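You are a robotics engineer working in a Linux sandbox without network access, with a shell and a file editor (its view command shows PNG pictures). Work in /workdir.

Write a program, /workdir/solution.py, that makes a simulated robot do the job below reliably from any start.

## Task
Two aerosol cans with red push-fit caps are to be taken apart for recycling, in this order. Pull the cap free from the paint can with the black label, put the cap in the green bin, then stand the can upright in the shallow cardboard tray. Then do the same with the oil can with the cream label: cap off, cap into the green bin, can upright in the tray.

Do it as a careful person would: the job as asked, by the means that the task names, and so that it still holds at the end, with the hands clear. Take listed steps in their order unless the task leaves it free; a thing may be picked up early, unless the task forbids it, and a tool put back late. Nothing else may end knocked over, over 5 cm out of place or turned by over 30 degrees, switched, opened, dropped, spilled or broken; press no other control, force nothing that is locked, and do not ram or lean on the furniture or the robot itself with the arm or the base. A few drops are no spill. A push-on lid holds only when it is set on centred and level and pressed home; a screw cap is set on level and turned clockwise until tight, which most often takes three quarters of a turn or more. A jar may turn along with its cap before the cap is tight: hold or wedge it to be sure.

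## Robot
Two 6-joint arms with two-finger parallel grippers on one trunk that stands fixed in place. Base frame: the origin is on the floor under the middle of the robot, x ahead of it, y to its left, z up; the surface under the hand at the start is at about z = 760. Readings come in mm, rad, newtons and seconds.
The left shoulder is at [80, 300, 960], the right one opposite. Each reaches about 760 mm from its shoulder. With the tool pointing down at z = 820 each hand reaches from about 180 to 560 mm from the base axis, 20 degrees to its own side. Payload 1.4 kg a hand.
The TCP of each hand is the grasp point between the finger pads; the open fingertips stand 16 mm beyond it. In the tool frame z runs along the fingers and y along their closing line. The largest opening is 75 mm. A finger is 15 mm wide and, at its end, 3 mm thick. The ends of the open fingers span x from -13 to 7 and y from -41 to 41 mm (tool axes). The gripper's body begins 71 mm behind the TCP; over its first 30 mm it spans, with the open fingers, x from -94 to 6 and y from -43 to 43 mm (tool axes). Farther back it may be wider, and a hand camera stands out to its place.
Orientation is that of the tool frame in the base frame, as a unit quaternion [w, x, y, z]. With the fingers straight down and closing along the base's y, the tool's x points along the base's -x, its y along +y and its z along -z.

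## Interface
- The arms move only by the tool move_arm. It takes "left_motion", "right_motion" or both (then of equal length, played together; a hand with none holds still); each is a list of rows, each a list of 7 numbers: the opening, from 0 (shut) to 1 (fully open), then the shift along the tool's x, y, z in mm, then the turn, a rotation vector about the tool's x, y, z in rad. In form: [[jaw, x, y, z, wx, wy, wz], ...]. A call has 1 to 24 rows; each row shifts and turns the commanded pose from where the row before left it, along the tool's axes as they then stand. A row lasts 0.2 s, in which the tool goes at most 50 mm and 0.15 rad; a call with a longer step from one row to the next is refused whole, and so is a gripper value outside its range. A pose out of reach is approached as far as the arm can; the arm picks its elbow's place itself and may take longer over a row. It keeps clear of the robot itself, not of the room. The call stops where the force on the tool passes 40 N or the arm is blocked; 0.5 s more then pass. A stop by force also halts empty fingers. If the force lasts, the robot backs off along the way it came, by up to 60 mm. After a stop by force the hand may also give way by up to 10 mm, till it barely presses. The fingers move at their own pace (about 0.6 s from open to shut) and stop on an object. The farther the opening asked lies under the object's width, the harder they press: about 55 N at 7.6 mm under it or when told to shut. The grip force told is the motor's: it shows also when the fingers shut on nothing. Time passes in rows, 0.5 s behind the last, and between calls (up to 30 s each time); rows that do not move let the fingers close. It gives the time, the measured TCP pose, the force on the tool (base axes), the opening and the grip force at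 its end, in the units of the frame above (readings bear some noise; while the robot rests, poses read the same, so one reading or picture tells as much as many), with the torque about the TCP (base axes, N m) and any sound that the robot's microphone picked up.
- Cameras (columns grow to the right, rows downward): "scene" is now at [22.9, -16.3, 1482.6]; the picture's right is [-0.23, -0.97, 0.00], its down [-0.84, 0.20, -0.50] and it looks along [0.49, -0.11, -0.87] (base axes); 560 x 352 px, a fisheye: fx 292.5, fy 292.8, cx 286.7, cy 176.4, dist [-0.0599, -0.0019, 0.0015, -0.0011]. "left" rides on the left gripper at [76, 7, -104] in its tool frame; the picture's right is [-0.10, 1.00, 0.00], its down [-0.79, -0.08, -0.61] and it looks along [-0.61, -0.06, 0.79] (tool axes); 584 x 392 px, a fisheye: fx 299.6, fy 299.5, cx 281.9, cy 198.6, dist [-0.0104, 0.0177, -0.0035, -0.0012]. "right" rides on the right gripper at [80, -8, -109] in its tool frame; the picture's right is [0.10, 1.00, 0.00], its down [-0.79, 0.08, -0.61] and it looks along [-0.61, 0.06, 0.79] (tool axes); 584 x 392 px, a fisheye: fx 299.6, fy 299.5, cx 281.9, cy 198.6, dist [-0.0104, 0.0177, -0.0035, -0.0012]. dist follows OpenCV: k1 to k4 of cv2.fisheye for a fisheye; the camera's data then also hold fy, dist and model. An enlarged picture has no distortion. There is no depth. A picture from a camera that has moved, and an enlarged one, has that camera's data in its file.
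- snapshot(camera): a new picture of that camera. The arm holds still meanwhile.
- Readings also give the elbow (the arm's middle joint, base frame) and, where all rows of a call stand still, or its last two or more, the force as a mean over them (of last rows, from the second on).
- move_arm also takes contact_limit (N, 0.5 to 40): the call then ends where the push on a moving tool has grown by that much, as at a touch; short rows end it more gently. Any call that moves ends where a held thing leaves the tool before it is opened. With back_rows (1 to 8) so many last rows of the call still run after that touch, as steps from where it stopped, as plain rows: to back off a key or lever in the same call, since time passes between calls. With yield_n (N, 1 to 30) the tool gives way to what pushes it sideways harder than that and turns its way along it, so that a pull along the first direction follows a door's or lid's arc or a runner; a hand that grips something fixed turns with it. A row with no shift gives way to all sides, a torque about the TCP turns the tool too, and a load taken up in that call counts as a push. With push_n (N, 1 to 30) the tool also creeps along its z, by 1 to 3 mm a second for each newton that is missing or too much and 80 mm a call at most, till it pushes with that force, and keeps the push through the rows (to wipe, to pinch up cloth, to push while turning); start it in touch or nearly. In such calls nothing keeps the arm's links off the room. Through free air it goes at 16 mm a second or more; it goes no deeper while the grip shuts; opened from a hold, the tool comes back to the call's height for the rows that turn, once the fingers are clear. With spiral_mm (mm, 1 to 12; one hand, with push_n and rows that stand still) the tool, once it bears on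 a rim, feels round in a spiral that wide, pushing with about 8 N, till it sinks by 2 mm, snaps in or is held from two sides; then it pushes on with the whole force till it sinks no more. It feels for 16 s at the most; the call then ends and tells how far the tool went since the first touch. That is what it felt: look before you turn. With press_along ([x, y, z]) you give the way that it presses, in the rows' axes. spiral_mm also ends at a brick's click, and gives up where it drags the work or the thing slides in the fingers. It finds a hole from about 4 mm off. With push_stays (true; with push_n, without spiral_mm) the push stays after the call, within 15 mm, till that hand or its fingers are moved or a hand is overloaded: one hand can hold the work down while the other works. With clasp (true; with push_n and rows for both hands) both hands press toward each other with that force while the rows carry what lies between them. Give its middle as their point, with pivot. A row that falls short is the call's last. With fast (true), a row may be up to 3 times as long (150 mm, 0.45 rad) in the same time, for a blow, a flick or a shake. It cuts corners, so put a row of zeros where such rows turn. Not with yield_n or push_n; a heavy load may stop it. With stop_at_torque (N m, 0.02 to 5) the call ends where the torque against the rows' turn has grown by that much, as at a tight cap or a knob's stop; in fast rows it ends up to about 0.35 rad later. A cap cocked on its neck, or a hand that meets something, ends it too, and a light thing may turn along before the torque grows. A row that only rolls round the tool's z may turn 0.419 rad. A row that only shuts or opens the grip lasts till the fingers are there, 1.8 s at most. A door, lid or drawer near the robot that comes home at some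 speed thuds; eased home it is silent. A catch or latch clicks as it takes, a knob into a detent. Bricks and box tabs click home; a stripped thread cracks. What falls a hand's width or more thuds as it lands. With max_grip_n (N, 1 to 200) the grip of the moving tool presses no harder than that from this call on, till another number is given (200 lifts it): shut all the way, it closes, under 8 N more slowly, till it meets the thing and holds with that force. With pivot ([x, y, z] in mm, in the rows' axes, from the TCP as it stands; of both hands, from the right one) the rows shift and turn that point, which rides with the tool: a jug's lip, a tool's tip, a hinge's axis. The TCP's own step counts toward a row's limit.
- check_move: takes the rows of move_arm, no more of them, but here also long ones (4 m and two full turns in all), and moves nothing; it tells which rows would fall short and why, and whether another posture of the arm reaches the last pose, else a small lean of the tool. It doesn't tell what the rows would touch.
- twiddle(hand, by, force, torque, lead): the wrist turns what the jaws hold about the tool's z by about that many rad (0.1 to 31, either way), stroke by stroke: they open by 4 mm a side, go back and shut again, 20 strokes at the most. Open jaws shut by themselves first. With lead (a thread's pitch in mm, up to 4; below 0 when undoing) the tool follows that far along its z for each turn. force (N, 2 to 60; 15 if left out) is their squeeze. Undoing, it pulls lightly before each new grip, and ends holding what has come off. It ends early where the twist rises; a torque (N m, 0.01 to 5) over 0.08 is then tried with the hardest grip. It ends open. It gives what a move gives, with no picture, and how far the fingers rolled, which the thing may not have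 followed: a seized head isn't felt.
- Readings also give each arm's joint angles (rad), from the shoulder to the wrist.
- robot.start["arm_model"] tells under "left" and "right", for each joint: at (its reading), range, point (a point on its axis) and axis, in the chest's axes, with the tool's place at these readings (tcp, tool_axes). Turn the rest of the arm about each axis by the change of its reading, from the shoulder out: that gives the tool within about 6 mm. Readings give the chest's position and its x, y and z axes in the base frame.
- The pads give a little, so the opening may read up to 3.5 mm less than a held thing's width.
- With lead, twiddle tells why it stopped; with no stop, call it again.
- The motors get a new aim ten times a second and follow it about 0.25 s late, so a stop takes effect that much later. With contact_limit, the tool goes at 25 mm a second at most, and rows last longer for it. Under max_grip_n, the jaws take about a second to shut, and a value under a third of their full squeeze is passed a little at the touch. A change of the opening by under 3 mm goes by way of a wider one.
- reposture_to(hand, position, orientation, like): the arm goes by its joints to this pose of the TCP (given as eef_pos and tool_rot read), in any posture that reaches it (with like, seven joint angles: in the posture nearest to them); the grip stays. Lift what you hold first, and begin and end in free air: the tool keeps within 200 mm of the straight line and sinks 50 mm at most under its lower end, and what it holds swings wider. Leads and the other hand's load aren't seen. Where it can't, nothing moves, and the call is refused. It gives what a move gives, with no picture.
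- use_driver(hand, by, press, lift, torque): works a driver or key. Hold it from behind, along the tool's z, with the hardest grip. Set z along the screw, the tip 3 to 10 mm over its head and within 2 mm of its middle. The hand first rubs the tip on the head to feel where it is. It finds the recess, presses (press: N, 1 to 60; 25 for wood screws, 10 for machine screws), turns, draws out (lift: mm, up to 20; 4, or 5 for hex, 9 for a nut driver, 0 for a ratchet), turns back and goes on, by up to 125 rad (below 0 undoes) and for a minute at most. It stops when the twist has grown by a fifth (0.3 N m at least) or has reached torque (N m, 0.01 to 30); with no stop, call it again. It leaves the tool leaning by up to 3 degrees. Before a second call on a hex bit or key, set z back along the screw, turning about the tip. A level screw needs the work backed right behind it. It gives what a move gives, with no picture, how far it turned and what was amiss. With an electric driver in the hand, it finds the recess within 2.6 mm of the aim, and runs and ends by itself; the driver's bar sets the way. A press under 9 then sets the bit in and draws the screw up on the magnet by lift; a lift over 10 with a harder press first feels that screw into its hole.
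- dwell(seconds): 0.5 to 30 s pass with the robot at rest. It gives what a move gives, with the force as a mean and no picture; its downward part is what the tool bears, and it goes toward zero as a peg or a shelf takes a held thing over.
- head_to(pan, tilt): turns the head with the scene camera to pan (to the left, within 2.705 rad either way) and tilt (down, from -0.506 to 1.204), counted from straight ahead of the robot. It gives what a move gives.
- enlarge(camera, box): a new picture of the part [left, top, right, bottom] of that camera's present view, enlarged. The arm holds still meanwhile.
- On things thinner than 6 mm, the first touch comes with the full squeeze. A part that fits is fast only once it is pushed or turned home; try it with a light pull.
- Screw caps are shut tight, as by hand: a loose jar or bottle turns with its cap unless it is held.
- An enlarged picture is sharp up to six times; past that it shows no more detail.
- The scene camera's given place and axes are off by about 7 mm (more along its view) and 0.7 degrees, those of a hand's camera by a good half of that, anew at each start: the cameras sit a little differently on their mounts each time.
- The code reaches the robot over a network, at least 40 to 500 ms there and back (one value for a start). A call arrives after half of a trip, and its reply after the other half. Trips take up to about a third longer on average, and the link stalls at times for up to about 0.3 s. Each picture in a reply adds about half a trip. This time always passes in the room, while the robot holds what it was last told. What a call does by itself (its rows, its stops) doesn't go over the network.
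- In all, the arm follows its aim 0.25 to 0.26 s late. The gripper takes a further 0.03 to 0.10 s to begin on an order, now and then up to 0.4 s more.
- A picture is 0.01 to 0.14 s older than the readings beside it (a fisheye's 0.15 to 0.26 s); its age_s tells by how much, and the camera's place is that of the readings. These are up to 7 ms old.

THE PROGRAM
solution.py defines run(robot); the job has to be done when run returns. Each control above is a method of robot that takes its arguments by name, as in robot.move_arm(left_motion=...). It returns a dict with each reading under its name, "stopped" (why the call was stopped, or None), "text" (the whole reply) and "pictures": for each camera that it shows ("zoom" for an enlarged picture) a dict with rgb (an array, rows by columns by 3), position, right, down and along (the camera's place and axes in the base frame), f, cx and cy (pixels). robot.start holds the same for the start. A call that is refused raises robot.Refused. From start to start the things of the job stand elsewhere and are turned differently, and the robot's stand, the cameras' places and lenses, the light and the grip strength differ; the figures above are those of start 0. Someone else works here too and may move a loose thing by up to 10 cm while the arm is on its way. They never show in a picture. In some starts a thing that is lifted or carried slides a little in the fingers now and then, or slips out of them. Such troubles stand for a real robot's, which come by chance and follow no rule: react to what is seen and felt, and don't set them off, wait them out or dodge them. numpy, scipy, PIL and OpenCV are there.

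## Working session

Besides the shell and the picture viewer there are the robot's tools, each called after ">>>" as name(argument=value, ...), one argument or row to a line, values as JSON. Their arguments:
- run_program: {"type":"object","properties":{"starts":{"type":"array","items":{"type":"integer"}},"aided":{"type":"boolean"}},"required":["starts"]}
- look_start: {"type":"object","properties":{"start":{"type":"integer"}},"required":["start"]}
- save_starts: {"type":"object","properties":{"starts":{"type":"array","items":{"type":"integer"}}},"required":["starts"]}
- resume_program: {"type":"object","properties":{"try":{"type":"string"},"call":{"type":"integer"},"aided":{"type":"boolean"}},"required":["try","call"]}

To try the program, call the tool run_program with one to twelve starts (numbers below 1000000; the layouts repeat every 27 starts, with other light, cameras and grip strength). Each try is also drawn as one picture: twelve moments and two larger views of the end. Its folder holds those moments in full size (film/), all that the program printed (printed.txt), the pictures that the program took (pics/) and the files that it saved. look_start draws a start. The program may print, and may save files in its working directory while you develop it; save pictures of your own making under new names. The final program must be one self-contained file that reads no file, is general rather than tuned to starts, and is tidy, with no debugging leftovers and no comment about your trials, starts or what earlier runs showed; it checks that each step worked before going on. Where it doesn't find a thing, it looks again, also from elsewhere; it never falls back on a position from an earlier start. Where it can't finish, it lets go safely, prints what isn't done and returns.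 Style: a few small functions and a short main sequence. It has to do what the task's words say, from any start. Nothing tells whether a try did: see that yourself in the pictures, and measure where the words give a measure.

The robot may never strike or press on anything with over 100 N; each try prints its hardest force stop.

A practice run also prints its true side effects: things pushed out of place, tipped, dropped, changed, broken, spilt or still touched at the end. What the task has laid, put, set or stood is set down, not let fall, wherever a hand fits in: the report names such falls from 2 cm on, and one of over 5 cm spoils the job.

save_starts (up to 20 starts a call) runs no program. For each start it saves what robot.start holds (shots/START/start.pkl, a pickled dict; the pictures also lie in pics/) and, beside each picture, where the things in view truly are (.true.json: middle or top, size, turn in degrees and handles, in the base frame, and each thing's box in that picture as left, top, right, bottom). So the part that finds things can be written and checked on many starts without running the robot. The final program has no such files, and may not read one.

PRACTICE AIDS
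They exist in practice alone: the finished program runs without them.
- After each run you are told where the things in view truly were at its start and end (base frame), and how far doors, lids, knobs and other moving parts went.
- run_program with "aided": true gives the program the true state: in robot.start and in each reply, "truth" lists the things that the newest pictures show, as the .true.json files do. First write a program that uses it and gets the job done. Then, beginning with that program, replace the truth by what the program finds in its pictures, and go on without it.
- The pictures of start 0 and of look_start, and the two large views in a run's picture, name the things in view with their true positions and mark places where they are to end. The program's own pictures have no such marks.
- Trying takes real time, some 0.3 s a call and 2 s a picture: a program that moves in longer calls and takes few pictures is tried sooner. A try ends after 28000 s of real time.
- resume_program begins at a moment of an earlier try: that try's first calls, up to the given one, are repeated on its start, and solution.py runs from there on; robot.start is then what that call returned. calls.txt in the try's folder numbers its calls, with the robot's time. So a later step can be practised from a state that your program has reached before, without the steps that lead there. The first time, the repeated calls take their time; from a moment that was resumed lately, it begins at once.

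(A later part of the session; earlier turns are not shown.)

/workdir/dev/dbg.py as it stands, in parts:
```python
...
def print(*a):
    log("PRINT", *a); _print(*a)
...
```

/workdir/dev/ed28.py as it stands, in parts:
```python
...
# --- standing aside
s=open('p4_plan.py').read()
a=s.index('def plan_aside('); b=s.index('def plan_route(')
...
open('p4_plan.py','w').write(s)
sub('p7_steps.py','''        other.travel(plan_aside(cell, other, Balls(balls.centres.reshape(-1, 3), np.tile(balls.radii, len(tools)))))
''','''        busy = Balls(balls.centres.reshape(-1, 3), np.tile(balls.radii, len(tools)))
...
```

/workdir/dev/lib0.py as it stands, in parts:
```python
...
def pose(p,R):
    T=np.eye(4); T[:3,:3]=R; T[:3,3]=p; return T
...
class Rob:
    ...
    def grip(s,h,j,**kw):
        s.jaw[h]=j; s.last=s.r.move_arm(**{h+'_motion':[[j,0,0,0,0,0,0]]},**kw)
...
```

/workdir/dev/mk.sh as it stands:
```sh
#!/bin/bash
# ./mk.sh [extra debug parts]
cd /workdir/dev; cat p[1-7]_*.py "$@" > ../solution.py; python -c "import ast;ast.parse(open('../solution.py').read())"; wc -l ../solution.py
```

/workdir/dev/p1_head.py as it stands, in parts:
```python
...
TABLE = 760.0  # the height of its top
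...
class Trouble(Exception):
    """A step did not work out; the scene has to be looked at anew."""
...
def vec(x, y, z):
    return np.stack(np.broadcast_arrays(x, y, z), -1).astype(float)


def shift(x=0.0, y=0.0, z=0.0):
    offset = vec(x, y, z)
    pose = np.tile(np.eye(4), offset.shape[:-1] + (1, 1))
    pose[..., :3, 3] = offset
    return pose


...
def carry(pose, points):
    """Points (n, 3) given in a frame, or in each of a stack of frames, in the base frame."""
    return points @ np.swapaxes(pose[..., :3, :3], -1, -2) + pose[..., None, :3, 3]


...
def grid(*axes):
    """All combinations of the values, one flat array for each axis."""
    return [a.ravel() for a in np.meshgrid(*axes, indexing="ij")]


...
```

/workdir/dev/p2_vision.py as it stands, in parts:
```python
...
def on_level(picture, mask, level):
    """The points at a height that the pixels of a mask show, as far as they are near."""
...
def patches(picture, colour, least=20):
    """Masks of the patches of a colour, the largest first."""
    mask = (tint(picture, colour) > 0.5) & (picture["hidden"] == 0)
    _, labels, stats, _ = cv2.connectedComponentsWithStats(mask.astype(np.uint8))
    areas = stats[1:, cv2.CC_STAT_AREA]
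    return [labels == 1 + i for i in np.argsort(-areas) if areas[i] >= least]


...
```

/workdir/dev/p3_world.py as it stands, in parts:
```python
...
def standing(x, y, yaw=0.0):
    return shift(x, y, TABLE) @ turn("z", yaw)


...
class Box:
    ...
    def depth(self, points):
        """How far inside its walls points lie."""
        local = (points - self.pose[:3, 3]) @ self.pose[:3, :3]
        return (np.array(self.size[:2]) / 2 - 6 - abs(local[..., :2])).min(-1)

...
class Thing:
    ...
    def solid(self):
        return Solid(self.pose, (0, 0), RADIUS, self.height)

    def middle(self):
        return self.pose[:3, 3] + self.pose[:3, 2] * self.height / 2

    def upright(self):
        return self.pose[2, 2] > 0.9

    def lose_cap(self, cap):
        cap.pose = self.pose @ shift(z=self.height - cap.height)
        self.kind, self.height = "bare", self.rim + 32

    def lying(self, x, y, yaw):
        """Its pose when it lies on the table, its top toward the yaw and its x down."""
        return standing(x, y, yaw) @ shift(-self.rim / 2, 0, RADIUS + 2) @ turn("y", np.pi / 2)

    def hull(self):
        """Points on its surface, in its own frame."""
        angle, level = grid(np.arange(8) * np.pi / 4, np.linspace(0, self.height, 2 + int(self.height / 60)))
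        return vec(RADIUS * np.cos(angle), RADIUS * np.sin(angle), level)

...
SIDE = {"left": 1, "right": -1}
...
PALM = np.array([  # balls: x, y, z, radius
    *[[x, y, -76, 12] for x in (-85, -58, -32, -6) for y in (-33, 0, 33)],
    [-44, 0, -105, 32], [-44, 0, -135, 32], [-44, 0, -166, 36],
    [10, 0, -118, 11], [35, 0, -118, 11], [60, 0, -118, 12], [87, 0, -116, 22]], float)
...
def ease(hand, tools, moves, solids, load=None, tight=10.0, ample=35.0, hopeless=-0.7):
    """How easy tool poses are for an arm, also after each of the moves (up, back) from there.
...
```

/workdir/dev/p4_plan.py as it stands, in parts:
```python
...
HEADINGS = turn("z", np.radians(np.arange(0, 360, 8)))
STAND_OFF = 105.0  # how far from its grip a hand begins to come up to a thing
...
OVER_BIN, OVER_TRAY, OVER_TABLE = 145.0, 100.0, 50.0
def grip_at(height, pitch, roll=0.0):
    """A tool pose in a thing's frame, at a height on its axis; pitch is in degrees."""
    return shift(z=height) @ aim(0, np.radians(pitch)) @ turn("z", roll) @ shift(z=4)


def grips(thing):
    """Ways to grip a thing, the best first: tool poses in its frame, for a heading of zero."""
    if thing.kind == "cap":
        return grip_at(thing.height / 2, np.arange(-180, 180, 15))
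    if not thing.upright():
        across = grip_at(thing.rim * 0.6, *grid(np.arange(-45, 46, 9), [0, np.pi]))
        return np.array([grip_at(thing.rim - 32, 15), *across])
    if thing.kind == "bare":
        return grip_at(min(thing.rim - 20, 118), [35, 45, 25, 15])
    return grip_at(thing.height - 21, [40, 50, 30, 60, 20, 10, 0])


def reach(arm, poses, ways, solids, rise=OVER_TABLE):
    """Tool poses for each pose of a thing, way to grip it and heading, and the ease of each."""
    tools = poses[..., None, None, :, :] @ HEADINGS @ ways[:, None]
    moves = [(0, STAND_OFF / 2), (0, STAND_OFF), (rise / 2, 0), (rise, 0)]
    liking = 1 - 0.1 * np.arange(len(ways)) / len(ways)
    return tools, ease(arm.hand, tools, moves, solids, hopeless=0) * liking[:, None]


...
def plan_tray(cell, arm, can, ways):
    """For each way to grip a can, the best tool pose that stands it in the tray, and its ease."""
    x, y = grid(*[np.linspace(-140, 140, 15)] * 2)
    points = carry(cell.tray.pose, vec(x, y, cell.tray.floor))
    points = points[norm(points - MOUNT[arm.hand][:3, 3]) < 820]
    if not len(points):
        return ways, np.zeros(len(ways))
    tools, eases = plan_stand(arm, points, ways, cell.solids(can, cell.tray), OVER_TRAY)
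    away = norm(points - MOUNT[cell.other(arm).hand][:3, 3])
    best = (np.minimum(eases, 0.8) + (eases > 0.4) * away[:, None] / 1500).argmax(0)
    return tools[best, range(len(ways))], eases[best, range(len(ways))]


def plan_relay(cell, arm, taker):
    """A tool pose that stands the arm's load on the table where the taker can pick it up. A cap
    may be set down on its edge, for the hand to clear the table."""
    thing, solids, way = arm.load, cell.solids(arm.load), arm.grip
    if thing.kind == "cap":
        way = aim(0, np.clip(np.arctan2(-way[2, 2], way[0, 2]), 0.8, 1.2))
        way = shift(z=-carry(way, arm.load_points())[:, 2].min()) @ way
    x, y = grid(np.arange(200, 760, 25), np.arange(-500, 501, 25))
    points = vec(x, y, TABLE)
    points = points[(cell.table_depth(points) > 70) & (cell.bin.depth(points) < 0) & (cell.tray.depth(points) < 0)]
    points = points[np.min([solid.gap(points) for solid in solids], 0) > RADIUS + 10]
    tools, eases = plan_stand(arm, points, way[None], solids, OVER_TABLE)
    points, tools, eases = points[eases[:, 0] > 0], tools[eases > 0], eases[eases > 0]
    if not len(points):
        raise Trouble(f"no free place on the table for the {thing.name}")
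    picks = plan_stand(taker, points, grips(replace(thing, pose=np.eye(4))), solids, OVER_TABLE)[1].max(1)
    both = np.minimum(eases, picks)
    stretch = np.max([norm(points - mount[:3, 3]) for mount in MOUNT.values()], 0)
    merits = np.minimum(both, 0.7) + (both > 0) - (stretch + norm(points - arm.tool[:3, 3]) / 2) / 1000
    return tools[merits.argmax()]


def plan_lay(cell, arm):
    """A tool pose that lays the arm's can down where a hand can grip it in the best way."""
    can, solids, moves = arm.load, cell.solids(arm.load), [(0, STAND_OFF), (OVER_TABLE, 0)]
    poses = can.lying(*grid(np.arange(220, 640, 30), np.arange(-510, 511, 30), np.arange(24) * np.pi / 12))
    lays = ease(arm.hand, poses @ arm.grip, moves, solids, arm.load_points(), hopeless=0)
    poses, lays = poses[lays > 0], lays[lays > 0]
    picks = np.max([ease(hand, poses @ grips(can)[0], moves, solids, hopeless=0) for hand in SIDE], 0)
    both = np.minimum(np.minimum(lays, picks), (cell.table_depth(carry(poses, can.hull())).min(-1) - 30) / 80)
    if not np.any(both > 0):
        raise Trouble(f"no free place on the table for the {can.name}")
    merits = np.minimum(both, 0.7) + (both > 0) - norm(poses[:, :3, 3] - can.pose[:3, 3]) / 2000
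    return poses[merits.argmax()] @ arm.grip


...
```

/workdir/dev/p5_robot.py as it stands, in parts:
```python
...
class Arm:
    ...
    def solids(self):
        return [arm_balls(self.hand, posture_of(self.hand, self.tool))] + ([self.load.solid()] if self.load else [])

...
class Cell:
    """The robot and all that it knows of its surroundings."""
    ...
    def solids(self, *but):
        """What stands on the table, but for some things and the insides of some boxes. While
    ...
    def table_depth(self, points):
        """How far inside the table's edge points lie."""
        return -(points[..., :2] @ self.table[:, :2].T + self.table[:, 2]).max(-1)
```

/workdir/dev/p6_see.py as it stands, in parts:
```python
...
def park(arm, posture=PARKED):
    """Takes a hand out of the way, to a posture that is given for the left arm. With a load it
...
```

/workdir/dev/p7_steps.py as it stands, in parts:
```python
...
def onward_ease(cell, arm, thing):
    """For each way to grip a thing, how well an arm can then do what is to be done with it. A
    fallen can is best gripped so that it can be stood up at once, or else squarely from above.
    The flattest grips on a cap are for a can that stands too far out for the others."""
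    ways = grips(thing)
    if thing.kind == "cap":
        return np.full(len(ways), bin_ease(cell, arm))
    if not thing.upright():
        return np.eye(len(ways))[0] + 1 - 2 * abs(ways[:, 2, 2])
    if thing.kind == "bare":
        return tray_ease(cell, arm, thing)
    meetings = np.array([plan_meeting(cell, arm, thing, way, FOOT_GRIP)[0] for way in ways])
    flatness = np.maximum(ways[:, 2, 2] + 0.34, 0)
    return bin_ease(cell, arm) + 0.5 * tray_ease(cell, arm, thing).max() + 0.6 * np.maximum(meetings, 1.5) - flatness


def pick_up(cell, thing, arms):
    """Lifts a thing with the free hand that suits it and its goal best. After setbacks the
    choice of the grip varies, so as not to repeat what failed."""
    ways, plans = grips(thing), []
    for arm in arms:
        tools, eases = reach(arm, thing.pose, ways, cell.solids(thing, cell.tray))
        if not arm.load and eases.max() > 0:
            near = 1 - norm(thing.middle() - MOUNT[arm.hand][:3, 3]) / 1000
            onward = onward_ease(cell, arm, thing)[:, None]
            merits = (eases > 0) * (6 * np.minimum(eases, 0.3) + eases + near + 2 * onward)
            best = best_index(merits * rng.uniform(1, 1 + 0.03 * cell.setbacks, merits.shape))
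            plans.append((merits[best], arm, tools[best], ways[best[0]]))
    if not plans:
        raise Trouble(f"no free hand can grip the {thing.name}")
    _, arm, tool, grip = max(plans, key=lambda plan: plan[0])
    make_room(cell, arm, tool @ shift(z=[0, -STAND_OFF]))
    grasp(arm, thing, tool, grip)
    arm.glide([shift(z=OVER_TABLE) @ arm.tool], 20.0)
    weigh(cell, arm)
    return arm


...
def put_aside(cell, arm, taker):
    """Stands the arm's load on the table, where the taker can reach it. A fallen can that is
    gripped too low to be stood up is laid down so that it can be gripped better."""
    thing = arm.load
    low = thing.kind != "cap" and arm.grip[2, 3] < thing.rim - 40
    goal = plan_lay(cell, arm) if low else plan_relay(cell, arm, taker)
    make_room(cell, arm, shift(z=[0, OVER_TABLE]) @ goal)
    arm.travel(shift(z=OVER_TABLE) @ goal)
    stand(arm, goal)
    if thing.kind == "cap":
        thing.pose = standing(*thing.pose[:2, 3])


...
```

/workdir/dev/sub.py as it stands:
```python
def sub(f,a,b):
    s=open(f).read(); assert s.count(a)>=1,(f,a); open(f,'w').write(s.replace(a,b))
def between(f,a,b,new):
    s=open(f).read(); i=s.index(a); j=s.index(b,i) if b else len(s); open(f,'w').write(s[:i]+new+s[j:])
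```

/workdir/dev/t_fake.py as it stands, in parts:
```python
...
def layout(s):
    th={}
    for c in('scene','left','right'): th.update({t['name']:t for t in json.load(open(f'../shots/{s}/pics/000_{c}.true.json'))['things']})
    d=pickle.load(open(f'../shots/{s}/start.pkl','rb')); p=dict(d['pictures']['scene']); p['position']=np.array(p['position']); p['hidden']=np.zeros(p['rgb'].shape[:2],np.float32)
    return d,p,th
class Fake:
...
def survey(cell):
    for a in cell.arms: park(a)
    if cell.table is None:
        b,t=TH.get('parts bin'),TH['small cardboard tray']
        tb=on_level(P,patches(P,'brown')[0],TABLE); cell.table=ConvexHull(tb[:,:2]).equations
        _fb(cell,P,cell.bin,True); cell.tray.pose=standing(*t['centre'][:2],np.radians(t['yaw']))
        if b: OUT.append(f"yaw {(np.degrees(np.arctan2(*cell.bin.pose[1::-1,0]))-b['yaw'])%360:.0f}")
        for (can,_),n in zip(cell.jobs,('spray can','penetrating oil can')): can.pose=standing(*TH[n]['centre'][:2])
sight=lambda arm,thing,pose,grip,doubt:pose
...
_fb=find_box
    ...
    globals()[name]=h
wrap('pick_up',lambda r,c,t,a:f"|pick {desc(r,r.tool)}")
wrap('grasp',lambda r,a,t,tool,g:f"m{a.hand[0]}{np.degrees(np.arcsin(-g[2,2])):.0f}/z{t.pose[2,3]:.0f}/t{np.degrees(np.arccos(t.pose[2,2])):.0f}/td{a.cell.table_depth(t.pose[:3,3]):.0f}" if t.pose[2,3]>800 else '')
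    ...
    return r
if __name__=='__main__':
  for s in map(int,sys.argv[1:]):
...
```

View /workdir/runs/041_start5416/film.png

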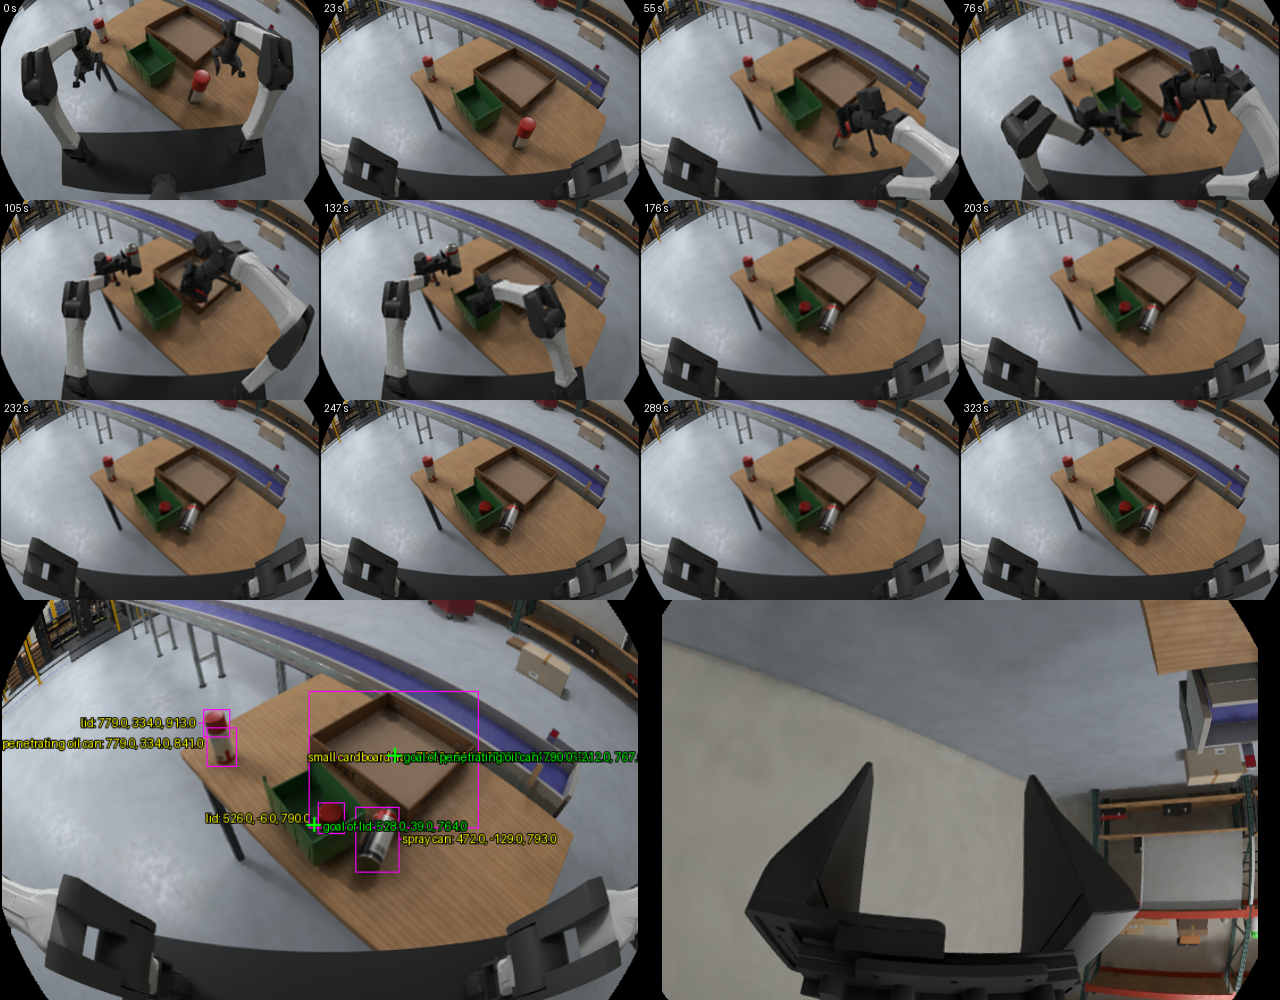

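```bash
cd /workdir/dev; ./mk.sh; cat > t_lying.py <<'E'
from t_fake import *
def setup(s):
    d,P,TH=layout(s); cell=Cell(Fake(d))
    tb=on_level(P,patches(P,'brown')[0],TABLE); cell.table=ConvexHull(tb[:,:2]).equations
    import t_fake; t_fake._fb(cell,P,cell.bin,True); t=TH['small cardboard tray']; cell.tray.pose=standing(*t['centre'][:2],np.radians(t['yaw']))
    (c1,k1),(c2,k2)=cell.jobs; c2.pose=standing(*TH['penetrating oil can']['centre'][:2]); c1.pose=np.eye(4); c1.lose_cap(k1); k1.pose=cell.bin.pose.copy()
    return cell,c1
def best(cell,can,ways,tight,rise=OVER_TABLE):
    tools=can.pose@HEADINGS@ways[:,None]; moves=[(0,STAND_OFF/2),(0,STAND_OFF),(rise/2,0),(rise,0)]
    return max(ease(h,tools,moves,cell.solids(can,cell.tray),tight=tight,hopeless=0).max() for h in SIDE)
def sets(can):
    W=lambda hs,ps:np.array([grip_at(can.rim-32,15),*grip_at(*grid(can.rim*np.array(hs),ps,[0,np.pi]))])
    return [(W([.6],np.arange(-45,46,9)),10),(W([.6,.4,.8,.2],np.arange(-45,46,9)),10),(W([.6,.4,.8,.2],np.arange(-45,46,9)),3),(W([.6,.4,.8,.2],np.arange(-72,73,12)),3),(W([.6,.4,.8,.2],np.arange(-72,73,12)),-3)]
if __name__=='__main__':
    cell,can=setup(16); cell.bin.pose=standing(525.8,39.3,np.radians(34.9)); cell.tray.pose=standing(774,-212,np.radians(43.5)); can.pose=can.lying(447.6,-123.5,-.4)
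    print('case',[round(best(cell,can,*x),2) for x in sets(can)])
    R=np.random.default_rng(1); res=[]
    for s in map(int,sys.argv[1:]):
        cell,can=setup(s); n=0
        while n<24:
            x,y,yaw=R.uniform([250,-300,0],[720,300,6.28]); can.pose=can.lying(x,y,yaw)
            axis=carry(can.pose,vec(0,0,np.linspace(25,150,8)))
            gap=min(so.gap(axis).min() for so in cell.solids(can,cell.tray))-33
            if gap<0 or cell.table_depth(axis).min()<20 or (gap>12 and R.random()<.9): continue
            n+=1; res.append([cell.tray.depth(can.middle())>0,gap<12,*[best(cell,can,*x)>0 for x in sets(can)]])
    a=np.array(res)
    for tr in(0,1):
        for w in(0,1): m=(a[:,0]==tr)&(a[:,1]==w); print('tray' if tr else 'table','wall' if w else 'free',m.sum(),a[m,2:].mean(0))
E
export OMP_NUM_THREADS=1 OPENBLAS_NUM_THREADS=1; (timeout 500 python t_lying.py 0 4 10 16 20 > /tmp/f1.txt 2>&1 & timeout 500 python t_lying.py 2 9 12 15 18 > /tmp/f2.txt 2>&1; wait); cat /tmp/f1.txt /tmp/f2.txt
```

```text
1506 ../solution.py
case [np.float64(-0.02), np.float64(0.28), np.float64(0.44), np.float64(0.35), np.float64(0.46)]
table free 37 [0.97 1.   1.   1.   1.  ]
table wall 56 [0.73 0.89 0.96 0.96 1.  ]
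tray free 6 [0.17 0.33 0.83 0.83 0.83]
tray wall 21 [0.1  0.24 0.52 0.52 0.62]
case [np.float64(-0.02), np.float64(0.28), np.float64(0.44), np.float64(0.35), np.float64(0.46)]
table free 28 [0.96 0.96 0.96 0.96 0.96]
table wall 53 [0.64 0.83 0.91 0.89 0.94]
tray free 7 [0.29 0.57 0.86 0.86 0.86]
tray wall 32 [0.03 0.09 0.38 0.38 0.62]
```

```bash
cd /workdir/dev; python - <<'E'
from sub import *
sub('p4_plan.py','''        across = grip_at(thing.rim * 0.6, *grid(np.arange(-45, 46, 9), [0, np.pi]))
        return np.array([grip_at(thing.rim - 32, 15), *across])
''','''        across = grip_at(*grid(thing.rim * np.array([0.6, 0.4, 0.8, 0.25]), np.arange(-45, 46, 9), [0, np.pi]))
        palm_gaps = thing.solid().gap(carry(thing.pose @ across, PALM[:, :3])) - PALM[:, 3]
        return np.array([grip_at(thing.rim - 32, 15), *across[palm_gaps.min(-1) > 0]])
''')
sub('p4_plan.py','def reach(arm, poses, ways, solids, rise=OVER_TABLE):','def reach(arm, poses, ways, solids, rise=OVER_TABLE, tight=10.0):')
sub('p4_plan.py','return tools, ease(arm.hand, tools, moves, solids, hopeless=0) * liking[:, None]','return tools, ease(arm.hand, tools, moves, solids, tight=tight, hopeless=0) * liking[:, None]')
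sub('p4_plan.py','''    may be set down on its edge, for the hand to clear the table."""''','''    may be set down on its edge, for the hand to clear the table. A fallen can that can't be stood
    up as it is gripped is laid down so that it can be gripped better."""''')
sub('p4_plan.py','''    if not len(points):
        raise Trouble(f"no free place on the table for the {thing.name}")
    picks''','''    if not len(points) and thing.kind != "cap" and not thing.upright():
        return plan_lay(cell, arm)
    if not len(points):
        raise Trouble(f"no free place on the table for the {thing.name}")
    picks''')
sub('p7_steps.py','''    """Stands the arm's load on the table, where the taker can reach it. A fallen can that is
    gripped too low to be stood up is laid down so that it can be gripped better."""
    thing = arm.load
    low = thing.kind != "cap" and arm.grip[2, 3] < thing.rim - 40
    goal = plan_lay(cell, arm) if low else plan_relay(cell, arm, taker)
''','''    """Sets the arm's load down on the table, where the taker can reach it."""
    thing, goal = arm.load, plan_relay(cell, arm, taker)
''')
sub('p7_steps.py','''    fallen can is best gripped so that it can be stood up at once, or else squarely from above.
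''','''    fallen can is best gripped so that it can be stood up at once, or else squarely in the middle.
''')
sub('p7_steps.py','''        return np.eye(len(ways))[0] + 1 - 2 * abs(ways[:, 2, 2])''','''        return np.eye(len(ways))[0] + 2 - 2 * abs(ways[:, 2, 2]) - abs(ways[:, 2, 3] / thing.rim - 0.6)''')
sub('p7_steps.py','''def pick_up(cell, thing, arms):
    """Lifts a thing with the free hand that suits it and its goal best. After setbacks the
    choice of the grip varies, so as not to repeat what failed."""''','''def pick_up(cell, thing, arms, tight=10.0):
    """Lifts a thing with the free hand that suits it and its goal best, in a tight spot if need
    be. After setbacks the choice of the grip varies, so as not to repeat what failed."""''')
sub('p7_steps.py','reach(arm, thing.pose, ways, cell.solids(thing, cell.tray))','reach(arm, thing.pose, ways, cell.solids(thing, cell.tray), tight=tight)')
sub('p7_steps.py','''    if not plans:
        raise Trouble(f"no free hand''','''    if not plans and tight > 0:
        return pick_up(cell, thing, arms, tight - 6)
    if not plans:
        raise Trouble(f"no free hand''')
sub('t_lying.py',"    return [(W([.6],np.arange(-45,46,9)),10),","    return [(grips(can),10),(grips(can),4),(grips(can),-2)]\n    return [(W([.6],np.arange(-45,46,9)),10),")
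sub('t_fake.py',"lambda r,c,t,a:f\"|pick","lambda r,c,t,*a:f\"|pick")
E
./mk.sh; export OMP_NUM_THREADS=1 OPENBLAS_NUM_THREADS=1; (timeout 500 python t_lying.py 0 4 10 16 20 > /tmp/f1.txt 2>&1 & timeout 500 python t_lying.py 2 9 12 15 18 > /tmp/f2.txt 2>&1; wait); cat /tmp/f1.txt /tmp/f2.txt; awk '$2>=154 && $2<=162' ../runs/041_start5416/calls.txt
```

```text
1509 ../solution.py
case [np.float64(0.29), np.float64(0.43), np.float64(0.52)]
table free 37 [1. 1. 1.]
table wall 56 [0.84 0.96 1.  ]
tray free 6 [0.5  0.83 0.83]
tray wall 21 [0.24 0.48 0.67]
case [np.float64(0.29), np.float64(0.43), np.float64(0.52)]
table free 28 [0.96 0.96 0.96]
table wall 53 [0.79 0.89 0.94]
tray free 7 [0.57 0.86 0.86]
tray wall 32 [0.03 0.34 0.5 ]
55 154.8 s move_arm
56 158.6 s move_arm
57 160.3 s dwell
58 161.7 s move_arm
```

```bash
cd /workdir/dev; cat > t_lying2.py <<'E'
import t_fake, t_lying
from t_fake import *
R=np.random.default_rng(int(sys.argv[1]))
for s in map(int,sys.argv[1:]):
  for k in range(4):
    cell,can=t_lying.setup(s); cap=cell.jobs[0][1]; cap.done=True; t_fake.OUT=OUT=[]; t_fake.P=None
    if k==3: can.kind,can.height,cap.done='capped',199,False
    for a in cell.arms: park(a)
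    while True:
        x,y,yaw=R.uniform([250,-300,0],[720,300,6.28]); can.pose=can.lying(x,y,yaw)
        axis=carry(can.pose,vec(0,0,np.linspace(25,can.height-30,8)))
        gap=min(so.gap(axis).min() for so in cell.solids(can,cell.tray))-33
        if 0<gap<12 and cell.table_depth(axis).min()>20: break
    tr=cell.tray.depth(can.middle())>0; t0=time.time()
    try:
        for n in range(5):
            if can.upright(): break
            arm=pick_up(cell,can,cell.arms); OUT.append(f'h{arm.grip[2,3]:.0f}p{np.degrees(np.arcsin(-arm.grip[2,2])):.0f}'); put_aside(cell,arm,arm)
        OUT.append('UP' if can.upright() else 'LOOP')
    except Trouble as t: OUT.append('!'+str(t))
    print(s,can.kind,'tray' if tr else 'table',f'{time.time()-t0:.0f}s worst {cell.robot.worst:.2f}',*[o for o in OUT if o and not o.startswith('stand')],flush=True)
E
export OMP_NUM_THREADS=1 OPENBLAS_NUM_THREADS=1; (timeout 560 python t_lying2.py 0 4 10 16 20 > /tmp/f1.txt 2>&1 & timeout 560 python t_lying2.py 2 9 12 15 18 > /tmp/f2.txt 2>&1; wait); cat /tmp/f1.txt /tmp/f2.txt | cut -c1-220
cat > x_state2.py <<'E'

_init = Cell.__init__
def _state_init(cell, robot):
    _init(cell, robot)
    (c1, k1), (c2, k2) = cell.jobs
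    cell.tray.pose = standing(756, -205, np.radians(42))
    cell.bin.pose = standing(528, 40, np.radians(35.8))
    c1.pose = standing(370, -105); c1.lose_cap(k1); k1.pose, k1.done = standing(526, 0), True
    c2.pose = standing(776, 337)
    cell.arms[0].jaw = 0.0
Cell.__init__ = _state_init
E
./mk.sh dbg.py x_state2.py
```

```text
0 bare table 5s worst 0.41 |pick l66 h88p-0 |pick l75 h114p15 UP
0 bare tray 0s worst 0.68 !no free hand can grip the paint can
0 bare table 3s worst 0.38 |pick l44 h115p45 UP
0 capped tray 0s worst 0.68 !no free hand can grip the paint can
4 bare table 5s worst 0.83 |pick r82 |pick r82 h88p-0 |pick r75 h114p15 UP
4 bare tray 5s worst 0.34 |pick l43 h61p-36 |pick r75 h114p15 UP
4 bare table 5s worst 0.83 |pick r90 h37p-0 |pick r75 h114p15 UP
4 capped table 6s worst 0.83 |pick r48 h39p-36 (gap 10) |pick r75 h114p15 UP
10 bare tray 7s worst 0.30 |pick l60 |pick l60 h60p-18 |pick l75 h114p15 UP
10 bare table 1s worst 0.10 |pick r78 h59p-9 !no free place on the table for the paint can
10 bare table 2s worst 0.67 |pick r73 h114p15 UP
10 capped table 3s worst 0.36 |pick r75 h114p15 UP
16 bare table 0s worst 2.22 !no free hand can grip the paint can
16 bare table 9s worst 0.41 |pick l34 |pick l34 |pick l34 h59p-0 (gap 15) |pick r90 h88p-0 |pick r75 h114p15 UP
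16 bare tray 6s worst 0.61 |pick r64 |pick r64 h88p9 |pick r75 h114p15 UP
16 capped tray 5s worst 0.49 |pick r40 |pick r40 |pick r40 h40p-45 |pick r75 h114p15 UP
20 bare table 2s worst 0.35 |pick l68 h114p15 UP
20 bare table 5s worst 0.86 |pick r74 h59p-0 |pick r75 h114p15 UP
20 bare table 1s worst 2.23 |pick l72 h88p9 !no free place on the table for the paint can
20 capped table 6s worst 0.73 |pick r74 h88p-0 |pick r75 h114p15 UP
2 bare table 2s worst 0.41 |pick l53 h86p36 UP
2 bare table 6s worst 0.28 |pick l50 |pick l50 h118p-0 |pick l75 h114p15 UP
/workdir/dev/t_fake.py:26: RuntimeWarning: invalid value encountered in arcsin
  def desc(arm,T): c=posture_of(arm.hand,T); return f"{arm.hand[0]}{np.degrees(np.arcsin(-T[2,2])):.0f}".replace('  ',' ')
2 bare table 5s worst 0.55 |pick rnan h88p-0 |pick r75 h114p15 UP
2 capped table 7s worst 0.24 |pick l43 |pick l43 h61p-36 (gap 6) |pick l75 h114p15 UP
9 bare tray 7s worst 0.30 |pick r43 h61p-36 |pick r90 h88p-0 |pick r75 h114p15 UP
9 bare tray 3s worst 0.07 |pick r51 |pick r51 h115p36 UP
9 bare table 6s worst 0.48 |pick l43 |pick l43 h90p-27 |pick l75 h114p15 UP
9 capped table 0s worst 2.31 !no free hand can grip the paint can
12 bare tray 0s worst 1.58 !no free hand can grip the paint can
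12 bare table 4s worst 0.86 |pick r68 h114p15 UP
12 bare tray 2s worst 0.20 |pick l47 |pick l47 |pick l47 h116p18 UP
12 capped tray 0s worst 1.54 !no free hand can grip the paint can
15 bare table 11s worst 0.25 |pick l74 h88p-0 (gap 16) |pick l90 h88p-0 |pick l90 h88p-0 |pick l90 h88p-0 |pick l90 h88p-0 LOOP
15 bare tray 5s worst 0.42 |pick r64 |pick r64 h118p-9 |pick r75 h114p15 UP
15 bare tray 0s worst 0.41 !no free hand can grip the paint can
15 capped table 3s worst 0.34 |pick l62 h114p15 UP
18 bare table 2s worst 0.74 |pick l62 h114p15 UP
18 bare table 5s worst 0.76 |pick r64 h89p-9 |pick r75 h114p15 UP
18 bare table 5s worst 0.89 |pick r74 h37p-0 |pick r75 h114p15 UP
18 capped tray 3s worst 0.36 |pick r54 |pick r54 h115p36 UP
1609 ../solution.py
```

>>> resume_program(
  try="041_start5416",
  call=56,
  aided=true,
)

```text
start 5416: the program ran to its end; ended at 662 s after 241 calls; force stops 3, the hardest at 40 N; side effects: spray paint tipped; picture: runs/042_start5416/film.png
truly, at the start (base frame, mm): spray can middle [337.0, -168.0, 849.0], turned 146.0 degrees; lid middle [337.0, -168.0, 933.0], turned 146.0 degrees; bin green top [533.0, 41.0, 764.0], turned 125.0 degrees; small cardboard tray middle [771.0, -204.0, 796.0], turned -139.0 degrees; penetrating oil can middle [779.0, 334.0, 841.0], turned 131.0 degrees; lid middle [779.0, 334.0, 913.0], turned 131.0 degrees; parts bin middle [533.0, 41.0, 822.0], turned 125.0 degrees
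truly, at the end (base frame, mm): spray can middle [488.0, -108.0, 793.0], turned 64.0 degrees; lid middle [533.0, 7.0, 790.0], turned -119.0 degrees; bin green top [535.0, 53.0, 764.0], turned 126.0 degrees; small cardboard tray middle [792.0, -213.0, 796.0], turned -136.0 degrees; penetrating oil can middle [779.0, 334.0, 841.0], turned 131.0 degrees; lid middle [779.0, 334.0, 913.0], turned 131.0 degrees; parts bin middle [535.0, 53.0, 822.0], turned 126.0 degrees
the right arm stopped: stopped in row 1 (right hand): the force on the tool passed its limit at 40 N (the readings are from after the stop); the commanded pose is now the measured one
the right arm stopped: stopped in row 5 (right hand): the force on the tool passed its limit at 40 N (the readings are from after the stop); the commanded pose is now the measured one
the right arm stopped: stopped in row 1 (right hand): the force on the tool passed its limit at 40 N (the readings are from after the stop); the commanded pose is now the measured one
the right hand is held up by something
the right hand is held up by something
the right hand is held up by something
the right hand is held up by something
the right hand is held up by something
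the right hand is held up by something
the right hand is held up by something
the right hand is held up by something
the right hand is held up by something
Not done: the paint can is not in the tray, the oil can is not in the tray, the oil can's cap is not in the green bin
```

```bash
cd /workdir/runs/042_start5416; grep -v "fit .* scene\|fit .* zoom\|fingers" out.txt | cut -c1-140 | sed -n '6,62p'; grep -n "grasp" out.txt | cut -c1-100
```

```text
 165.1 survey
 170.6    mv l 20 [ 364.8  359.7 1050.2] off [0.4 0.8 3. ] [ 0.2 -0.2  0.4] F [-0. -1. -2.] op 75.0
 175.2    mv l 20 [  66.9  593.4 1084.8] off [-0.8  1.5  1.4] [-0.2  0.1  0.5] F [ 1. -2. -2.] op 75.0
 177.6 grasp right paint can [ 433. -107.  792.]p54 [ 4.  0. 39.]p-27
 188.5    mv r 24 [ 371.8 -125.   874.1] off [2.6 2.2 3.1] [ 0.2 -0.5  0. ] F [-3. -2.  1.] op 75.0
 188.5   fit 3 right paint can/bare 0.49 [  0.4   4.  -10.3  -0.7   1.2]
 188.5   fit 3 right paint can/bare 0.49 [  0.2   4.  -10.6  -0.7   1.3]
 192.1    mv r 9 [ 401.3 -108.   832.8] off [1.9 3.3 0.5] [ 0.3 -0.2  0.6] F [-3. -2.  1.] op 75.0
 192.1   fit 4 right paint can/bare 0.49 [-0.  -1.5  1.3 -0.  -0.4]
 192.1   fit 4 right paint can/bare 0.49 [ 0.  -1.5  1.4 -0.  -0.4]
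 195.0    mv r 6 [ 414.6 -104.2  811.5] off [ 1.1  2.6 -0.4] [ 0.5 -0.1  0.4] F [-3. -1.  2.] op 75.0
 196.4    mv r 4 [ 414.9 -104.   811.8] off [-0.1  1.7 -1.6] [ 0.4 -0.   0.1] F [-1.  1.  2.] op 75.0
 197.9    mv r 4 [ 415.7 -103.8  812.1] off [-2.   0.6 -3.2] [ 0.2  0.3 -0.2] F [-0. -0.  0.] op 75.0
 199.4    mv r 4 [ 413.5 -104.6  809.9] off [-1.7  0.4 -2.5] [ 0.2  0.5 -0.3] F [-0. -0.  2.] op 75.0
 201.3    mv r 6 [ 419.9 -103.4  793.6] off [ 4.3  2.4 -3.5] [ 0.3 -0.1 -0.2] F [-7. -2.  6.] op 75.0
 202.8    mv r 4 [ 420.7 -103.1  792.9] off [ 9.5  4.2 -3.8] [ 0.9 -1.9 -0.1] F [-9. -3.  9.] op 75.0
 204.5    mv r 5 [ 420.9 -102.9  792.7] off [14.5  5.8 -4. ] [ 1.5 -3.5 -0.1] F [-6. -3. 16.] op 75.0
 206.0    mv r 4 [ 421.  -103.   792.6] off [19.4  7.4 -4. ] [ 2.1 -4.8 -0.6] F [-6. -3. 18.] op 75.0
 207.0    mv r 1 [427.1 -99.9 792.5] off [13.3  4.3 -3.9] [ 1.5 -3.4 -0.5] F [ 3.  1. -1.] op 65.0
 207.0    TEXT ['stopped in row 1 (right hand): the force on the tool passed its limit at 40 N (the readings are from after the stop); the c
 207.0 PRINT the right arm stopped: stopped in row 1 (right hand): the force on the tool passed its limit at 40 N (the readings are from aft
 208.6 withdraw left
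 210.1    mv l 4 [  67.1  594.1 1086.3] off [-0.3  0.1 -0.1] [-0.2 -0.   0.4] F [1. 1. 3.] op 75.0
 210.1 withdraw right
 211.2    mv r 1 [429.4 -97.2 795. ] off [-2.3 -2.7 -2.5] [-0.8  0.5 -0.4] F [ 1. -0.  1.] op 75.0
 214.7    mv r 14 [ 371.8 -117.5  978.7] off [1.9 2.3 7.4] [ 0.3 -0.8 -0.3] F [ 1. -0. -2.] op 75.0
 214.7 survey
 220.6    mv r 23 [  64.  -591.6 1081.9] off [ 2.1 -3.3  4.3] [-0.5  0.1  0.3] F [ 2.  2. -2.] op 75.0
 222.9 grasp right paint can [ 439. -104.  792.]p43 [ 3.  0. 39.]p-36
 233.7    mv r 24 [ 360.8 -122.7  864. ] off [3.8 4.  0.3] [ 0.5 -0.2  0.1] F [-1. -1.  0.] op 75.0
 233.7   fit 8 right paint can/bare 0.49 [ 0.6  3.2 -9.8 -1.1  1.1]
 233.7   fit 8 right paint can/bare 0.49 [  0.2   3.2 -10.8  -1.    1.2]
 237.1    mv r 9 [ 401.7 -102.6  824. ] off [2.2 2.3 0.8] [0.2 0.2 0.4] F [-2.  0.  2.] op 75.0
 237.1   fit 9 right paint can/bare 0.46 [-0.7 -2.3  2.5 -0.  -0.3]
 237.1   fit 9 right paint can/bare 0.46 [-0.6 -2.4  2.7 -0.1 -0.3]
 240.0    mv r 6 [ 417.4 -103.5  806.9] off [2.6 2.1 1.7] [-0.   0.2  0.4] F [-4. -1.  2.] op 75.0
 241.5    mv r 6 [ 429.2 -100.4  798.5] off [ 6.8  2.4 -4.2] [0.2 0.2 0.1] F [ 1.  1. -1.] op 75.0
 241.5    TEXT ['stopped in row 5 (right hand): the force on the tool passed its limit at 40 N (the readings are from after the stop); the c
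 241.5 PRINT the right arm stopped: stopped in row 5 (right hand): the force on the tool passed its limit at 40 N (the readings are from aft
 243.1 withdraw left
 244.6    mv l 4 [  67.4  593.5 1085.4] off [-0.4  0.1  0. ] [0.  0.  0.4] F [1. 1. 2.] op 75.0
 244.6 withdraw right
 247.9    mv r 13 [ 356.6 -118.2  972.5] off [1.8 1.5 4.8] [ 0.4 -0.6 -0.4] F [ 2. -1. -3.] op 75.0
 247.9 survey
 253.8    mv r 23 [  69.3 -593.1 1083. ] off [-3.2 -1.8  3.2] [-0.5  0.2  0.1] F [ 2.  2. -2.] op 75.0
 256.1 grasp right paint can [ 439. -104.  792.]p48 [ 3.  0. 39.]p-36
 266.3    mv r 24 [ 365.3 -112.5  866.9] off [3.6 2.4 2.7] [ 0.3 -0.6 -0.2] F [-2. -3.  1.] op 75.0
 266.3   fit 13 right paint can/bare 0.49 [ 6.4  4.7  1.1 -1.  -0.1]
 266.3   fit 13 right paint can/bare 0.49 [ 6.2  4.6  0.8 -0.8 -0. ]
 269.9    mv r 10 [ 414.7 -100.3  825.5] off [ 1.4  1.4 -1.4] [-0.   0.1  0.2] F [-2.  1.  2.] op 75.0
 271.5    mv r 4 [ 414.  -100.8  821.4] off [-0.1  1.  -1.4] [-0.4  0.1  0.1] F [-1. -0.  2.] op 75.0
 271.5   fit 14 right paint can/bare 0.44 [-4.7 -4.8 -2.2  0.2  0.2]
 271.5   fit 14 right paint can/bare 0.45 [-4.9 -5.  -3.7 -0.   0.3]
 273.9    mv r 4 [ 407.4 -104.8  818.7] off [-0.9 -0.1  3.9] [ 0.1 -0.1 -0. ] F [ 2.  1. -1.] op 75.0
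 273.9   fit 15 right paint can/bare 0.47 [-0.9  0.4 -4.1  0.3  0.2]
 273.9   fit 15 right paint can/bare 0.47 [-0.9  0.5 -4.1  0.2  0.2]
 276.5    mv r 5 [ 414.2 -105.   812.4] off [ 3.2  2.1 -0.5] [ 0.3 -0.2 -0. ] F [-3. -1.  1.] op 75.0
23: 177.6 grasp right paint can [ 433. -107.  792.]p54 [ 4.  0. 39.]p-27
65: 222.9 grasp right paint can [ 439. -104.  792.]p43 [ 3.  0. 39.]p-36
99: 256.1 grasp right paint can [ 439. -104.  792.]p48 [ 3.  0. 39.]p-36
143: 303.9 grasp right paint can [442. -98. 792.]p50 [ 4.  0. 37.]p-0
177: 342.2 grasp right paint can [446. -93. 792.]p50 [ 4.  0. 37.]p-0
215: 386.4 grasp right paint can [445. -93. 792.]p58 [ 4.  0. 37.]p-0
253: 431.5 grasp right paint can [445. -99. 792.]p43 [ 3.  0. 39.]p-36
289: 471.9 grasp right paint can [445. -93. 792.]p50 [ 4.  0. 37.]p-0
326: 514.5 grasp right paint can [445. -96. 792.]p57 [ 4.  0. 37.]p-9
360: 552.7 grasp right paint can [446. -91. 792.]p50 [ 4.  0. 37.]p-0
393: 589.2 grasp right paint can [448. -87. 792.]p50 [ 4.  0. 37.]p-0
430: 633.3 grasp right paint can [449. -82. 792.]p50 [ 4.  0. 37.]p-0
```

View /workdir/runs/042_start5416/film.png

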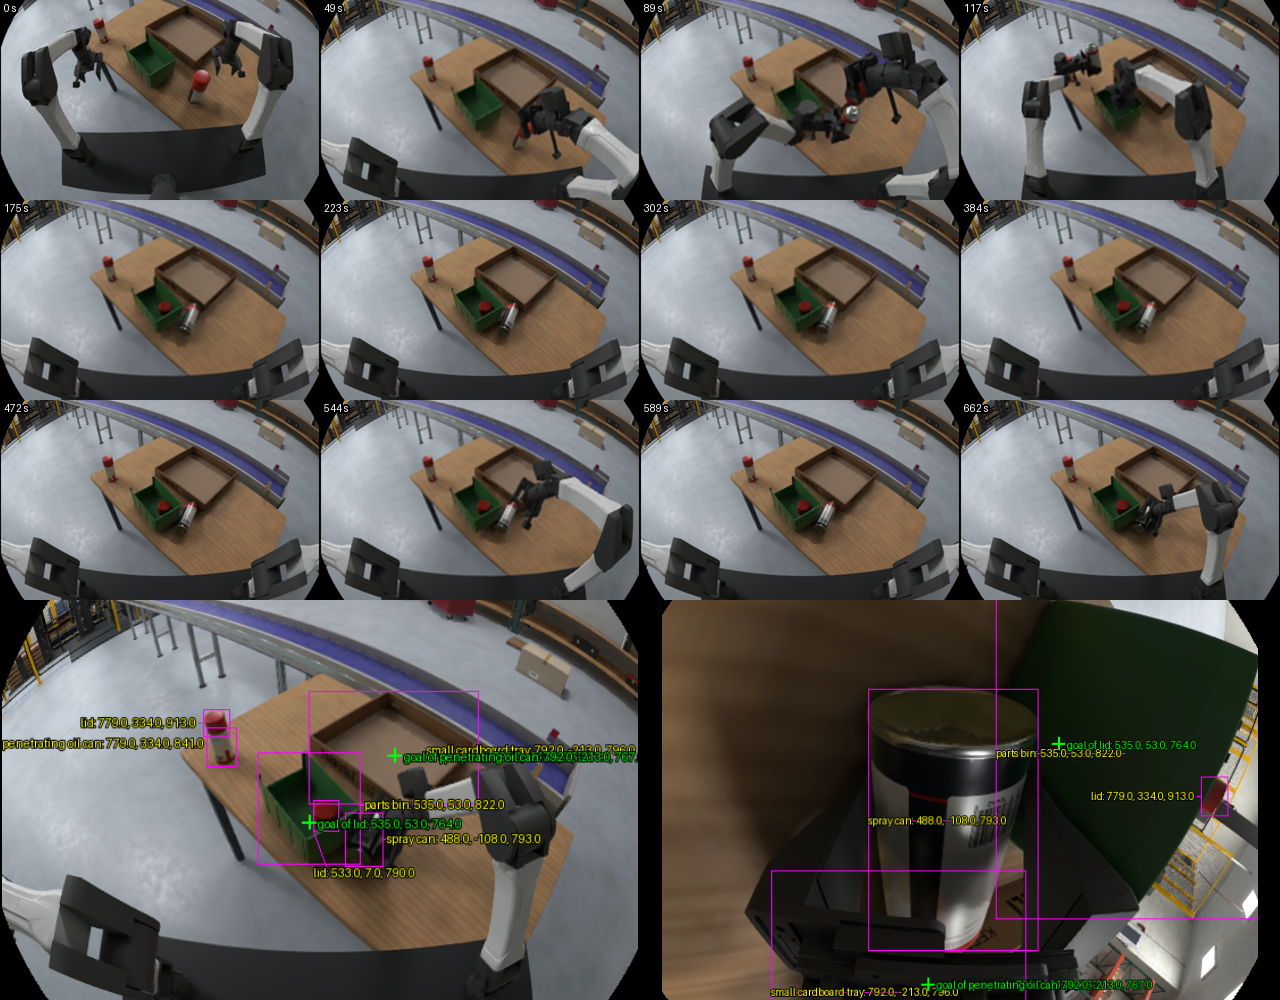

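```bash
cd /workdir/dev; python - <<'E'
from sub import *
sub('p4_plan.py','''np.arange(-45, 46, 9), [0, np.pi]))
        palm_gaps''','''np.arange(-45, 46, 9), [0, np.pi]))
        across = across @ shift(z=-7)
        palm_gaps''')
sub('p4_plan.py','def reach(arm, poses, ways, solids, rise=OVER_TABLE, tight=10.0):','def reach(arm, poses, ways, solids, rise=OVER_TABLE):')
sub('p4_plan.py','''    return tools, ease(arm.hand, tools, moves, solids, tight=tight, hopeless=0) * liking[:, None]''',
'''    level = np.maximum(1 - 2 * abs(tools[..., 2, 1]), 0)  # of slanting jaws, one would scrape the table
    return tools, ease(arm.hand, tools, moves, solids, hopeless=0) * liking[:, None] * level''')
sub('p4_plan.py','''    poses, lays = poses[lays > 0], lays[lays > 0]
    picks = np.max([ease(hand, poses @ grips(can)[0], moves, solids, hopeless=0) for hand in SIDE], 0)
    both = np.minimum(np.minimum(lays, picks), (cell.table_depth(carry(poses, can.hull())).min(-1) - 30) / 80)
    if not np.any(both > 0):
        raise Trouble(f"no free place on the table for the {can.name}")
''','''    lays = np.minimum(lays, (cell.table_depth(carry(poses, can.hull())).min(-1) - 30) / 80)
    poses, lays = poses[lays > 0], lays[lays > 0]
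    if not len(poses):
        raise Trouble(f"no free place on the table for the {can.name}")
    both = np.minimum(lays, np.max([ease(hand, poses @ grips(can)[0], moves, solids, hopeless=0) for hand in SIDE], 0))
''')
sub('p7_steps.py','return np.eye(len(ways))[0] + 2 - 2 * abs','return 2 * np.eye(len(ways))[0] + 2 - 2 * abs')
sub('p7_steps.py','''def pick_up(cell, thing, arms, tight=10.0):
    """Lifts a thing with the free hand that suits it and its goal best, in a tight spot if need
    be. After setbacks the choice of the grip varies, so as not to repeat what failed."""
    ways, plans = grips(thing), []
''','''def pick_up(cell, thing, arms, give=0):
    """Lifts a thing with the free hand that suits it and its goal best. In a tight spot the hand
    goes closer by other things, by some give. After setbacks the choice of the grip varies, so as
    not to repeat what failed."""
    ways, plans = grips(thing), []
    solids = [replace(solid, radius=solid.radius - give) for solid in cell.solids(thing, cell.tray)]
''')
sub('p7_steps.py','reach(arm, thing.pose, ways, cell.solids(thing, cell.tray), tight=tight)','reach(arm, thing.pose, ways, solids)')
sub('p7_steps.py','''    if not plans and tight > 0:
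        return pick_up(cell, thing, arms, tight - 6)
''','''    if not plans and give < 12:
        return pick_up(cell, thing, arms, give + 6)
''')
E
./mk.sh; export OMP_NUM_THREADS=1 OPENBLAS_NUM_THREADS=1; (timeout 560 python t_lying2.py 0 4 10 16 20 > /tmp/f1.txt 2>&1 & timeout 560 python t_lying2.py 2 9 12 15 18 > /tmp/f2.txt 2>&1; wait); cat /tmp/f1.txt /tmp/f2.txt | sed 's/|pick //g' | cut -c1-160; ./mk.sh dbg.py x_state2.py
```

```text
1513 ../solution.py
0 bare table 4s worst 0.35 l66 h88p-0 l75 h114p15 UP
0 bare tray 0s worst 0.67 !no free hand can grip the paint can
0 bare table 2s worst 0.52 l45 h120p45 UP
0 capped tray 0s worst 0.68 !no free hand can grip the paint can
4 bare table 9s worst 0.59 r78 r78 h89p9 r75 h114p15 UP
4 bare tray 0s worst 1.54 !no free hand can grip the paint can
4 bare table 4s worst 0.83 r90 h37p-0 r75 h114p15 UP
4 capped table 5s worst 0.56 l82 h88p-0 (gap 17) l75 h114p15 UP
10 bare tray 4s worst 0.35 l60 l60 h58p-18 l75 h114p15 UP
10 bare table 5s worst 0.08 r78 h58p-9 l62 h114p15 UP
10 bare table 2s worst 0.70 r73 h114p15 UP
10 capped table 2s worst 0.57 r75 h114p15 UP
16 bare table 0s worst 2.23 !no free hand can grip the paint can
16 bare table 0s worst 2.23 !no free hand can grip the paint can
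16 bare tray 4s worst 0.65 r64 r64 h89p9 r75 h114p15 UP
16 capped tray 0s worst 2.23 !no free hand can grip the paint can
20 bare table 5s worst 0.62 r82 h37p-0 r75 h114p15 UP
/workdir/dev/t_fake.py:26: RuntimeWarning: invalid value encountered in arcsin
  def desc(arm,T): c=posture_of(arm.hand,T); return f"{arm.hand[0]}{np.degrees(np.arcsin(-T[2,2])):.0f}".replace('  ',' ')
20 bare table 1s worst 1.54 lnan h88p-0 !no free place on the table for the paint can
20 bare table 7s worst 0.05 l72 h36p-18 (gap 12) r82 h59p-0 r75 h114p15 UP
20 capped tray 0s worst 2.07 !no free hand can grip the paint can
2 bare table 2s worst 0.48 l53 h90p36 UP
2 bare table 0s worst 2.27 !no free hand can grip the paint can
/workdir/dev/t_fake.py:26: RuntimeWarning: invalid value encountered in arcsin
  def desc(arm,T): c=posture_of(arm.hand,T); return f"{arm.hand[0]}{np.degrees(np.arcsin(-T[2,2])):.0f}".replace('  ',' ')
2 bare table 4s worst 0.49 rnan h88p-0 r75 h114p15 UP
2 capped table 4s worst 0.58 l40 l40 l40 h86p-45 l75 h114p15 UP
9 bare tray 0s worst 2.31 !no free hand can grip the paint can
9 bare tray 2s worst 0.07 r48 r48 h119p36 UP
9 bare table 4s worst 0.06 l54 l54 h87p-27 l75 h114p15 UP
9 capped table 0s worst 2.32 !no free hand can grip the paint can
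12 bare tray 0s worst 1.64 !no free hand can grip the paint can
12 bare table 2s worst 0.23 r73 h114p15 UP
12 bare tray 0s worst 1.28 !no free hand can grip the paint can
12 capped tray 0s worst 1.99 !no free hand can grip the paint can
15 bare table 4s worst 0.30 l74 h88p-0 l75 h114p15 UP
15 bare tray 4s worst 0.46 r64 r64 h117p-9 r75 h114p15 UP
15 bare tray 0s worst 0.59 !no free hand can grip the paint can
15 capped table 2s worst 0.09 l68 h114p15 UP
18 bare table 2s worst 0.74 l62 h114p15 UP
18 bare table 4s worst 0.38 l66 h118p-0 l75 h114p15 UP
18 bare table 4s worst 0.89 r74 h37p-0 r75 h114p15 UP
18 capped tray 2s worst 0.43 r54 h119p36 UP
1613 ../solution.py
```

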